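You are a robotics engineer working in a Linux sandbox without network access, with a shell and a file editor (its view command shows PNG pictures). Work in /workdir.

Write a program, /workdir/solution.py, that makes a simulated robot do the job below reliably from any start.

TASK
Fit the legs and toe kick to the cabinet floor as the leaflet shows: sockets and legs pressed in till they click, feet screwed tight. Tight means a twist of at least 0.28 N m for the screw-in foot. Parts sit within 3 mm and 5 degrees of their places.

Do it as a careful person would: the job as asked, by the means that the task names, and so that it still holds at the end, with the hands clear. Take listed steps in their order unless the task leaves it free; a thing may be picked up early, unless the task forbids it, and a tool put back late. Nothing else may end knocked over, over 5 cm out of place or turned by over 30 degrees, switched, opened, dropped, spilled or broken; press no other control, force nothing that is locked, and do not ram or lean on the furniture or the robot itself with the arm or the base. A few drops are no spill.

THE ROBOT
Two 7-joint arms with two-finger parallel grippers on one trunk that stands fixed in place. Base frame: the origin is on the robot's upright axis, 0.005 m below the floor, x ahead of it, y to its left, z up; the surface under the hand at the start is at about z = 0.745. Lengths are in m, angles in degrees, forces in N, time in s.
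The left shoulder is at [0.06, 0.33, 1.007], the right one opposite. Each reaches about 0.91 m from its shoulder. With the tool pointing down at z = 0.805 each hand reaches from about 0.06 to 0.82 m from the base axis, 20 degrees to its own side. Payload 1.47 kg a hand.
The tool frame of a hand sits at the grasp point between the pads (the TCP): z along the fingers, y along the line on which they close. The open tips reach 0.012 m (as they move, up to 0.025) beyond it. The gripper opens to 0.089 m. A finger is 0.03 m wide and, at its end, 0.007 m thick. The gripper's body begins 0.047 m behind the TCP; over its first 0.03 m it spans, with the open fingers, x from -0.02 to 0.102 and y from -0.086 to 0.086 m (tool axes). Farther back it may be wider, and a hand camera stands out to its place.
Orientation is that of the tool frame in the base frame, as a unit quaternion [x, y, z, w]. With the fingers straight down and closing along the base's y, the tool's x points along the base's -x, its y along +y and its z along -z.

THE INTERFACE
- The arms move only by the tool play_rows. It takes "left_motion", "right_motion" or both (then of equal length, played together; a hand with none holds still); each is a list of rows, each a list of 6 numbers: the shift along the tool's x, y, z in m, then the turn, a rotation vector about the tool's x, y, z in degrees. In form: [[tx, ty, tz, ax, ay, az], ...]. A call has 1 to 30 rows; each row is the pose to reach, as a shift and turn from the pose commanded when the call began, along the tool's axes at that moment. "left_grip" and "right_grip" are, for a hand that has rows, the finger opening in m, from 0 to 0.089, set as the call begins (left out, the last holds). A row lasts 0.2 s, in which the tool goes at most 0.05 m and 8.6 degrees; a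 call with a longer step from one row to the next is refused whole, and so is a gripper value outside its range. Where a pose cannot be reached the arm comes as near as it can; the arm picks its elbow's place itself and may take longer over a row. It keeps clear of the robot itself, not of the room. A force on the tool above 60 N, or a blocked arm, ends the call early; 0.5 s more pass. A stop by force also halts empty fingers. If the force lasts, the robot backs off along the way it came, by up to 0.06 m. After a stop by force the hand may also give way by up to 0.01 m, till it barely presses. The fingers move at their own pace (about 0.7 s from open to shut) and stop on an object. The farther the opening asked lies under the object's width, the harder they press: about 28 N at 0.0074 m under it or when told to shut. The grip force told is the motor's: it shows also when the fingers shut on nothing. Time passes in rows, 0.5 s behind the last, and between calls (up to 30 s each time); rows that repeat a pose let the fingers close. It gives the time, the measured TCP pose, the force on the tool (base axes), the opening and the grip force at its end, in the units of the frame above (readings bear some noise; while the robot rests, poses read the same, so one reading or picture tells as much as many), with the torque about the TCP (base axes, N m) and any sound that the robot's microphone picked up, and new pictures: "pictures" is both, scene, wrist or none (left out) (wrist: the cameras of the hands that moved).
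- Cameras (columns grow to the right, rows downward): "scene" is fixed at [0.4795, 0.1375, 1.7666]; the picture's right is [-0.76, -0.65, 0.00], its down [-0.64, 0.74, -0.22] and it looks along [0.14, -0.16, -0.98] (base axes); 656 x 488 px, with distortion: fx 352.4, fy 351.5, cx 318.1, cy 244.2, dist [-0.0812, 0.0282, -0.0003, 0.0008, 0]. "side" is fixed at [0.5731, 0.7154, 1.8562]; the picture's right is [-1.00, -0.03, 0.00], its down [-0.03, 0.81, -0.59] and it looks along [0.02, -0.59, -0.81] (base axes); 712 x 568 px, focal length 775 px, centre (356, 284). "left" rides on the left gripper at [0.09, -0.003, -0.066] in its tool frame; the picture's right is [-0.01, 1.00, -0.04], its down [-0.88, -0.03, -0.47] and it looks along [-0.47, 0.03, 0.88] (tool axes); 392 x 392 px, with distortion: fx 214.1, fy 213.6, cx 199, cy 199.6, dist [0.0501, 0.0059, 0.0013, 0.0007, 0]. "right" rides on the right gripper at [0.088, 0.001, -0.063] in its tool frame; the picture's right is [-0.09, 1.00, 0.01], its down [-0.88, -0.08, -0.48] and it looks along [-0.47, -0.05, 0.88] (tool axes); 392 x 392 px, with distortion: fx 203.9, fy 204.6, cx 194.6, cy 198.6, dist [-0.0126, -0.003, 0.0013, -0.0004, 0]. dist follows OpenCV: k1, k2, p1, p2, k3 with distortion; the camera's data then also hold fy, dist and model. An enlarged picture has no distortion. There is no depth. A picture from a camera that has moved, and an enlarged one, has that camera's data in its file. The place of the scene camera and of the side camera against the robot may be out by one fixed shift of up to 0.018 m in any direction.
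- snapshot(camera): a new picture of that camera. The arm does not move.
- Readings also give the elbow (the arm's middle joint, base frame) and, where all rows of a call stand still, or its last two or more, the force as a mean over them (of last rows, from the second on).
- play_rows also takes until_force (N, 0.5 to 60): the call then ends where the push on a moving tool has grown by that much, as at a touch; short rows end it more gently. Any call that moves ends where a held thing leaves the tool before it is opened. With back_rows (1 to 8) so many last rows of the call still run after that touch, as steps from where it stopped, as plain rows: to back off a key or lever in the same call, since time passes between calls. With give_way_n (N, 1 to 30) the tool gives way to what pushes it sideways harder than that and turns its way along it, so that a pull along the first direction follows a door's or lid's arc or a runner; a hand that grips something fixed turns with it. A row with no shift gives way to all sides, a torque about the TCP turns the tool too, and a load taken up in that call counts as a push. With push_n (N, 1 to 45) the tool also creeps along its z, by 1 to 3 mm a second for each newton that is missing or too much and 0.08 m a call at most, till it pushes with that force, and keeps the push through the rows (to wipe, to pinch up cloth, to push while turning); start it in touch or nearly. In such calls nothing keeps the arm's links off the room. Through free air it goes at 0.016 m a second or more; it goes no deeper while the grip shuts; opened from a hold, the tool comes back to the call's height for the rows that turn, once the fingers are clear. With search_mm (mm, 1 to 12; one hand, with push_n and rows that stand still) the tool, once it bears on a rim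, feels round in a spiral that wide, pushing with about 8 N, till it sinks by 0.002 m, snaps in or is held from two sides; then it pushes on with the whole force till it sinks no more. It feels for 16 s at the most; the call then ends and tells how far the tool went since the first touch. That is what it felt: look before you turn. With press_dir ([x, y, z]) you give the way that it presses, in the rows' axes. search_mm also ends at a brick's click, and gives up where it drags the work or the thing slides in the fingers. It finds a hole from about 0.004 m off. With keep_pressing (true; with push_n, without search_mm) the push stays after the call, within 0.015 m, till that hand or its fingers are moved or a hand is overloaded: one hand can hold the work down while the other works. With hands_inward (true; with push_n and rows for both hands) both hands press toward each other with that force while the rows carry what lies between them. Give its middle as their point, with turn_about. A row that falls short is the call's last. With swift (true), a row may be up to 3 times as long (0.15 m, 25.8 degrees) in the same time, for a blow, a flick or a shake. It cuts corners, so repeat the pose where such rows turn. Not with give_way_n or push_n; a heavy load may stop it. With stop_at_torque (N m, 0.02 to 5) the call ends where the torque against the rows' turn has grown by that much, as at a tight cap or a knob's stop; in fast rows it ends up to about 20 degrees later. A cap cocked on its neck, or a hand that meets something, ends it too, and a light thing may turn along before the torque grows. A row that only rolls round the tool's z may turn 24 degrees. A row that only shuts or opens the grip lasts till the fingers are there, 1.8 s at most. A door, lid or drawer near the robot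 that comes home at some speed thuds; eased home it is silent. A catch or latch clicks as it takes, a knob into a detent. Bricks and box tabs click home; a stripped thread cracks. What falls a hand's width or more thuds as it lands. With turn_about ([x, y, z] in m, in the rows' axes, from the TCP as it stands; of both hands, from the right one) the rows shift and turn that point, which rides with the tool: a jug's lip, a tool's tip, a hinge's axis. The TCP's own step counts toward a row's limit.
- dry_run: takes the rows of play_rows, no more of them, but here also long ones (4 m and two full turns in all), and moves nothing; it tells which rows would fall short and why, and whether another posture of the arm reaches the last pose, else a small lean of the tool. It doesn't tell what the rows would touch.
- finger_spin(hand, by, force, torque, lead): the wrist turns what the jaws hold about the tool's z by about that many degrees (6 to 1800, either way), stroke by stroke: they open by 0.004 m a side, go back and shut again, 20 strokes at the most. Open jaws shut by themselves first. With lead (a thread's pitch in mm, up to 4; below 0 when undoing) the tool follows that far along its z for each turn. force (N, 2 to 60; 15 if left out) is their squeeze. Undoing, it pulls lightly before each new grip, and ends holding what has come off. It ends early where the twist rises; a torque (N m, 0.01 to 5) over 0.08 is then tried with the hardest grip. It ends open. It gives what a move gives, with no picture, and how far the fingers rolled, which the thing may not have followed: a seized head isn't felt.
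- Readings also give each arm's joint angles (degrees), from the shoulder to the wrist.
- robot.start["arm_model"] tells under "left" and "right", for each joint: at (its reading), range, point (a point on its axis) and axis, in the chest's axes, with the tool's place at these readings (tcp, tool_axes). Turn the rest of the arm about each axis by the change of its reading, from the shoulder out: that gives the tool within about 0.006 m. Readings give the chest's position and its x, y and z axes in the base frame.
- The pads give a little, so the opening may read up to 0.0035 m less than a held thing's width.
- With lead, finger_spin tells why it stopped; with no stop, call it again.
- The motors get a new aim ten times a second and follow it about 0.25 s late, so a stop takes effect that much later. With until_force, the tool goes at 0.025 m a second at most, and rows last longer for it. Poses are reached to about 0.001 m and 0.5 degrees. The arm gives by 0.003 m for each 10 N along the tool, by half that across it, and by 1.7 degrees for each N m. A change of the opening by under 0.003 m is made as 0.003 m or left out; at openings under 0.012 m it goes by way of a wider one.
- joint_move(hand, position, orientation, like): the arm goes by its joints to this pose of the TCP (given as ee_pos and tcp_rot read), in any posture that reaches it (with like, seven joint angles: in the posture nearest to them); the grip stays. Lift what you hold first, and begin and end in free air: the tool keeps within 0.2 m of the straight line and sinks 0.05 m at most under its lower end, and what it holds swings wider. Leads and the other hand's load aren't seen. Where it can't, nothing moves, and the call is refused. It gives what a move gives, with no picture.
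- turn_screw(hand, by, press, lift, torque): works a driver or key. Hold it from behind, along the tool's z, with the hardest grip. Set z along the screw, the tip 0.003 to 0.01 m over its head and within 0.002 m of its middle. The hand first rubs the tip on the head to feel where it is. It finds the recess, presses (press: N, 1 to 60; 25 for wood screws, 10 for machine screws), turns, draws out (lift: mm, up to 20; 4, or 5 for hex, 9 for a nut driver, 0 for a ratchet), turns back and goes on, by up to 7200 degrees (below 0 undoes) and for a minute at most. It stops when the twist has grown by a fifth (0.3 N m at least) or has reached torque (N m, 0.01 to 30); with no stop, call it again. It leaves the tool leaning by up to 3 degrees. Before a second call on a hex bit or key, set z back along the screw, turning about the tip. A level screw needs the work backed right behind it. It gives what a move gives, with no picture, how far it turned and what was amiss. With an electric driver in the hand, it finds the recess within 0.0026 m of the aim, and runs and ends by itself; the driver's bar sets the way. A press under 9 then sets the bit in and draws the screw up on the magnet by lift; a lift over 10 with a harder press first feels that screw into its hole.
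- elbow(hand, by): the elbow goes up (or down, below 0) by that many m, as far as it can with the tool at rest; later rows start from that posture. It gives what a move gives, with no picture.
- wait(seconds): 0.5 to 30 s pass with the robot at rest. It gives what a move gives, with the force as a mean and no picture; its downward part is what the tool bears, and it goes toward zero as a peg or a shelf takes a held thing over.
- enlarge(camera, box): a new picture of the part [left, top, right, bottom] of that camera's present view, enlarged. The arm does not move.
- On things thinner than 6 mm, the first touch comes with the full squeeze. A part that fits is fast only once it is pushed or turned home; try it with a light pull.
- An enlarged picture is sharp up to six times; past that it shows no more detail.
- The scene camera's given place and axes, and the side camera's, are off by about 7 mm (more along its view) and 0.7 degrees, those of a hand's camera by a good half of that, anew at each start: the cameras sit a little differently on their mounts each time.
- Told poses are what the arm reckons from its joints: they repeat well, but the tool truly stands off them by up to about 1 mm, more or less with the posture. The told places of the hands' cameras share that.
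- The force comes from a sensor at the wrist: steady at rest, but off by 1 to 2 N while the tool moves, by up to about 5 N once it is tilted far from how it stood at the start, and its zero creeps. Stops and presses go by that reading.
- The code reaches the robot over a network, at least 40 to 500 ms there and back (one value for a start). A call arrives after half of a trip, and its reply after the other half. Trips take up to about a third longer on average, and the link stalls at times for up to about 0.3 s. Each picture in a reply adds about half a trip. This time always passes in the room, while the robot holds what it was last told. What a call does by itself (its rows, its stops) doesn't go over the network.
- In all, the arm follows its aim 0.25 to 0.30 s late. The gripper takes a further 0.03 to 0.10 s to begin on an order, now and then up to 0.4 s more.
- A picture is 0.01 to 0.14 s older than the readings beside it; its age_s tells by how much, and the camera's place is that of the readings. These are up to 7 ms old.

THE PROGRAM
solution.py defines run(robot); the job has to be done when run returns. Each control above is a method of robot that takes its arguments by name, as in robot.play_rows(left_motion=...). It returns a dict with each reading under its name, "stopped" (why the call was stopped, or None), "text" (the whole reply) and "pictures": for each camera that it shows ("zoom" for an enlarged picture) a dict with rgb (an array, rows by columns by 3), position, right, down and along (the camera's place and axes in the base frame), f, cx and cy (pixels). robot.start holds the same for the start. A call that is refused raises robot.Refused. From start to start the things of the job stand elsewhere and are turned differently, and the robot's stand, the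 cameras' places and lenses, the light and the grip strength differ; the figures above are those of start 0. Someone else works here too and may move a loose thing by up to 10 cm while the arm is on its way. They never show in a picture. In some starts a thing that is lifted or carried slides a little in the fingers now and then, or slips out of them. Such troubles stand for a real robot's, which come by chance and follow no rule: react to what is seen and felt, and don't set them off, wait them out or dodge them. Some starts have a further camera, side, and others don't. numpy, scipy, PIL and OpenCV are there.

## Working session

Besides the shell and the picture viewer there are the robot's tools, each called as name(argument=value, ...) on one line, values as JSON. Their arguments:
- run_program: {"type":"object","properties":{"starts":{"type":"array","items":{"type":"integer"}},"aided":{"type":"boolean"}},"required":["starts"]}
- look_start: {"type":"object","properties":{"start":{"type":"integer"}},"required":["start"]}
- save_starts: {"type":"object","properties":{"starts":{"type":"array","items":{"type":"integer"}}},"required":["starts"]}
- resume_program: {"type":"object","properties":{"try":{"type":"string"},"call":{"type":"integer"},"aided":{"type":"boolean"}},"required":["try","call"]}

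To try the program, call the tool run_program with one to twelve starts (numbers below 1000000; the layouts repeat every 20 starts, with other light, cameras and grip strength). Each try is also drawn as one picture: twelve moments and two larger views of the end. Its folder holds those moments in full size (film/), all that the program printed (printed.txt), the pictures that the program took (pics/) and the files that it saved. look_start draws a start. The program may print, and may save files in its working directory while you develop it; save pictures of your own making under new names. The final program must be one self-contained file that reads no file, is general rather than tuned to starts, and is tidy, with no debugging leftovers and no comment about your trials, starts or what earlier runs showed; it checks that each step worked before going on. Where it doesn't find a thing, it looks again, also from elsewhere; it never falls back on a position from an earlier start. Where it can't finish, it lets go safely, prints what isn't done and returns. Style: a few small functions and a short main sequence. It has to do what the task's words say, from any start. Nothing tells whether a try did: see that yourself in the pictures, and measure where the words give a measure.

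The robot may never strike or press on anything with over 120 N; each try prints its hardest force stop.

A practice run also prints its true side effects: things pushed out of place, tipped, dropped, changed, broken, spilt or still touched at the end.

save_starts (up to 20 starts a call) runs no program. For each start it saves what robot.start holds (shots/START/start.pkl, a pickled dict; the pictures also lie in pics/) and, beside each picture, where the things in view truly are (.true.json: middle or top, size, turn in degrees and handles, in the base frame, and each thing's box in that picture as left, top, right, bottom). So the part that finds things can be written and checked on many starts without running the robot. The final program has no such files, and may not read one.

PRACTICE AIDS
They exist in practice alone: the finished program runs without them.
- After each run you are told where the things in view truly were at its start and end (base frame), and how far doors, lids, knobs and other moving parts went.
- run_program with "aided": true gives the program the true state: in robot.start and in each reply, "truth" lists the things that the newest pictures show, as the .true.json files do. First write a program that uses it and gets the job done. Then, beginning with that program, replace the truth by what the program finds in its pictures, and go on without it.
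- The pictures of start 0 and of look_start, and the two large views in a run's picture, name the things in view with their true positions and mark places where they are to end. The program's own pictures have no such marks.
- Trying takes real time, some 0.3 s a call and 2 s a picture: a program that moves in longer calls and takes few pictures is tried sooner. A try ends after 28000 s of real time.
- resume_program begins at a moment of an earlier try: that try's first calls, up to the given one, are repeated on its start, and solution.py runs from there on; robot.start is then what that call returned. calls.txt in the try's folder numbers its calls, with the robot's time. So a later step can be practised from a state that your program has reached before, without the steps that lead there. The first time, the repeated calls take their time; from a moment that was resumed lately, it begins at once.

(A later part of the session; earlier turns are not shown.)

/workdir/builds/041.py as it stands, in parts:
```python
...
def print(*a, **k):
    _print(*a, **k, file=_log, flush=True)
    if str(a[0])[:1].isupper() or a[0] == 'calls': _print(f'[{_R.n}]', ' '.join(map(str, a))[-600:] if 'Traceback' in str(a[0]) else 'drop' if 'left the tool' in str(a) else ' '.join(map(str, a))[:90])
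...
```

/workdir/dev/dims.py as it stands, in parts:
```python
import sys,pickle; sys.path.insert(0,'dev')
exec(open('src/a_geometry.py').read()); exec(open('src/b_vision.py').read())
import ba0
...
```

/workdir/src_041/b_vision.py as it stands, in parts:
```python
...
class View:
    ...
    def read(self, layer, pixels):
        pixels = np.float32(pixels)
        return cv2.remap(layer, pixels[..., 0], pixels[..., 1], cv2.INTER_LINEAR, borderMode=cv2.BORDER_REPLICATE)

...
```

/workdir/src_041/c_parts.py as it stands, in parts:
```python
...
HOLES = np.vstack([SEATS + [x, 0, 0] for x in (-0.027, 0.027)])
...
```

View /workdir/runs/041_start155/film.png

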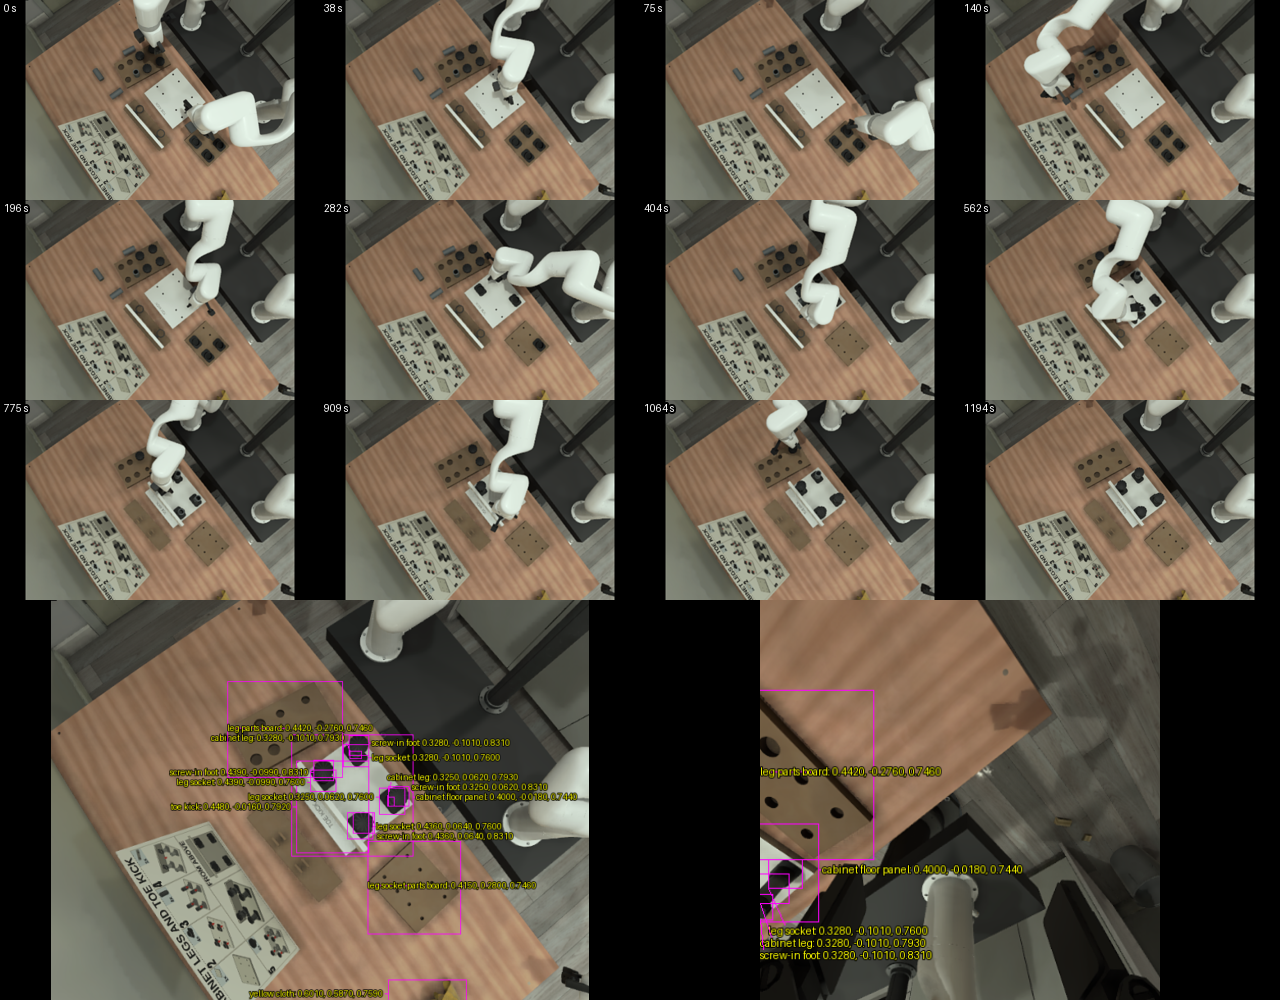

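```bash
cd /workdir && python - <<'E'
import cv2, glob, numpy as np
S=[143,144,145,146,147,149,150,151,152,153,154,155]
ims=[]
for s in S:
    im=cv2.imread(sorted(glob.glob(f'runs/041_start{s}/film/11_*'))[0]); h,w=im.shape[:2]
    c=cv2.resize(im[int(.15*h):int(.85*h),int(.25*w):int(.8*w)],(400,380),interpolation=cv2.INTER_CUBIC)
    cv2.putText(c,str(s),(4,18),0,.6,(0,255,255),2); ims.append(c)
cv2.imwrite('v/end041.png',np.vstack([np.hstack(ims[i:i+4]) for i in (0,4,8)]))
# true end values: panel z, kick z, socket z, leg z, foot z, two diagonal sockets
D={143:(739,791,756,792,834,(341,-78),(487,78)),144:(740,790,757,791,832,(332,-105),(457,59)),145:(740,792,758,794,837,(397,58),(531,-114)),
146:(757,810,775,812,856,(395,-139),(504,58)),147:(751,805,769,806,850,(371,104),(574,10)),149:(743,793,760,795,836,(509,-136),(432,60)),
150:(749,797,765,798,839,(402,-140),(533,15)),151:(749,798,765,799,840,(464,-73),(380,117)),152:(748,797,765,798,839,(322,34),(441,200)),
153:(756,811,774,812,857,(338,196),(447,-5)),154:(758,810,775,812,855,(502,-17),(377,164)),155:(744,792,760,793,831,(328,-101),(436,64))}
exec(open('src/a_geometry.py').read()+open('src/b_vision.py').read()+open('src/c_parts.py').read())
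print(HOLES)
for s,(p,k,so,l,f,a,b) in D.items():
    sc=np.hypot(a[0]-b[0],a[1]-b[1])/np.hypot(176,120)
    print(s,f'{sc:.3f}',[round((z-p)/sc,1) for z in (so,l,k,f)])
E
cmp solution.py builds/final_041.py && cmp solution.py runs/041_start155/solution.py && echo same; sed -n 1,30p solution.py; grep -n "#" solution.py | cut -c1-170
```

```text
[[-0.115  0.04   0.   ]
 [ 0.061  0.04   0.   ]
 [-0.115 -0.08   0.   ]
 [ 0.061 -0.08   0.   ]
 [-0.061  0.04   0.   ]
 [ 0.115  0.04   0.   ]
 [-0.061 -0.08   0.   ]
 [ 0.115 -0.08   0.   ]]
143 1.003 [np.float64(16.9), np.float64(52.8), np.float64(51.8), np.float64(94.7)]
144 0.968 [np.float64(17.6), np.float64(52.7), np.float64(51.7), np.float64(95.0)]
145 1.024 [np.float64(17.6), np.float64(52.8), np.float64(50.8), np.float64(94.8)]
146 1.057 [np.float64(17.0), np.float64(52.0), np.float64(50.1), np.float64(93.7)]
147 1.050 [np.float64(17.1), np.float64(52.4), np.float64(51.4), np.float64(94.3)]
149 0.989 [np.float64(17.2), np.float64(52.6), np.float64(50.6), np.float64(94.1)]
150 0.953 [np.float64(16.8), np.float64(51.4), np.float64(50.4), np.float64(94.5)]
151 0.975 [np.float64(16.4), np.float64(51.3), np.float64(50.2), np.float64(93.3)]
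152 0.959 [np.float64(17.7), np.float64(52.1), np.float64(51.1), np.float64(94.9)]
153 1.073 [np.float64(16.8), np.float64(52.2), np.float64(51.2), np.float64(94.1)]
154 1.033 [np.float64(16.5), np.float64(52.3), np.float64(50.4), np.float64(93.9)]
155 0.926 [np.float64(17.3), np.float64(52.9), np.float64(51.8), np.float64(94.0)]
same
"""Fit the sockets, legs, toe kick and feet to the cabinet floor, in the leaflet's order.

The hand cameras are calibrated on the panel's holes. Parts are found by fitting the outlines of
simple solid models to the pictures, and every move is planned against the same models.
Poses are 4x4 matrices in the base frame, lengths in m, angles in degrees.
"""
from collections import namedtuple
from copy import copy
from dataclasses import dataclass, replace
from functools import cached_property, lru_cache, partial
from itertools import permutations, product
from operator import itemgetter

import cv2
import numpy as np
from numpy.linalg import inv as inverse
from scipy import ndimage
from scipy.optimize import least_squares
from scipy.spatial.transform import Rotation

UP = np.array([0.0, 0.0, 1.0])
OPEN = 0.089


class Setback(Exception):
    """A step went wrong, so the robot has to look again and plan anew."""


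# ---------------------------------------------------------------- poses and shapes

29:# ---------------------------------------------------------------- poses and shapes
200:# ---------------------------------------------------------------- pictures
202:EDGE_BIAS = 0.03  # slack, in pixels, for blur that moves all edges in or out alike
337:# ---------------------------------------------------------------- the parts at their nominal size
353:# home: its height in its seat; entry: how far above home it meets the seat's rim; lodged: below this it is inside;
354:# width, reach: where the fingers take it; spare: by how much they may fall short of that;
355:# leans: how far the hand may lean against its axis; spins: the turns about its axis after which it looks the same.
366:# The ways to lie loose: kind, tilt about its x and y, headings to try, and how much better it must fit to be believed.
375:# The tilts in which a part may be put down to take it anew.
399:            continue  # the plate is in the way
433:# ---------------------------------------------------------------- one arm
435:JOINT_STIFFNESS = np.array([1500, 1500, 1000, 1000, 1000, 800, 800])  # N m per radian
446:        self.limits[:, 3] = 38, 155  # the elbow is neither stretched nor folded
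447:        self.limits[1, 0] = 70  # the upper arm stays off the chest
634:# ---------------------------------------------------------------- finding things
843:# ---------------------------------------------------------------- what is where, and how to get at it
855:        self.seated = {}  # (kind, seat number): how far that part still is above home
856:        self.fast = set()  # those of them that are known to be home
858:        self.leaflet = np.zeros(GRID.shape[:2])  # its height over each cell
859:        self.free = []  # spots of bare table
860:        self.failed = []  # tool poses at which something went wrong
934:                for lift in 0.003, 0.012, 0.023:  # on the ground, in a board, on a board
992:        costs += 3 * np.maximum(60 - joints[:, 3], 0)  # a stretched arm leaves no room for corrections
1044:            # With no way on from there either, it is progress to have the part more upright, or off the panel.
1066:# ---------------------------------------------------------------- the steps
1068:TABLE_HEIGHT = 0.745  # roughly; the panel's holes tell it exactly
1070:TIGHT, HARD_STOP = 0.36, 0.55  # N m: the twist asked for plus the sensor's error, and one that shows the thread's end
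1071:ROUNDS, MOVES = 12, 50  # how often to look round anew, and the moves in one round, at most
1081:        self.push = 24  # N, on a foot while it is tightened
1115:        # Only short swings are sure to follow the path that was checked.
1228:        bench.failed.append(tool)  # should it come to this again, another grasp is tried
1319:            if kind == "toe kick" and gap < 0.008:  # a ring may have caught on its leg
1407:            if heights[-2] - heights[-1] > 0.0012:  # the pads slide down the head
1494:    except Exception as trouble:  # whatever it was, a hand may have to let go and look again
```

View /workdir/v/end041.png

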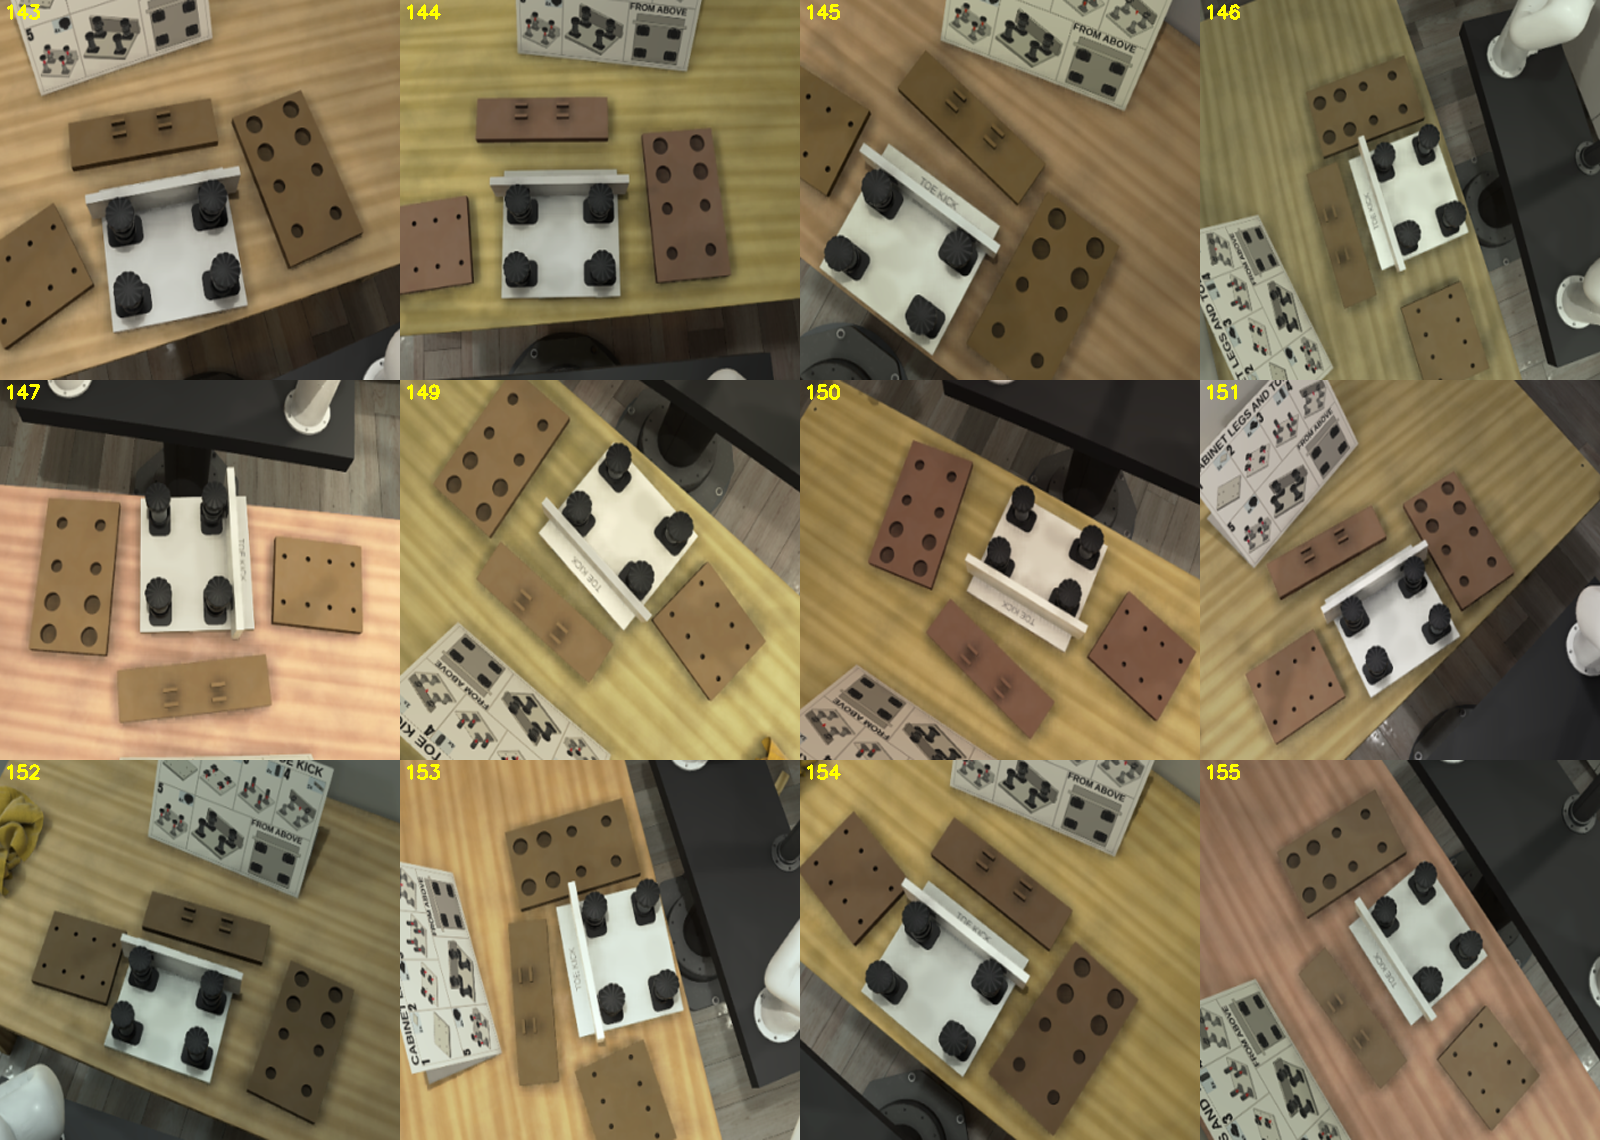

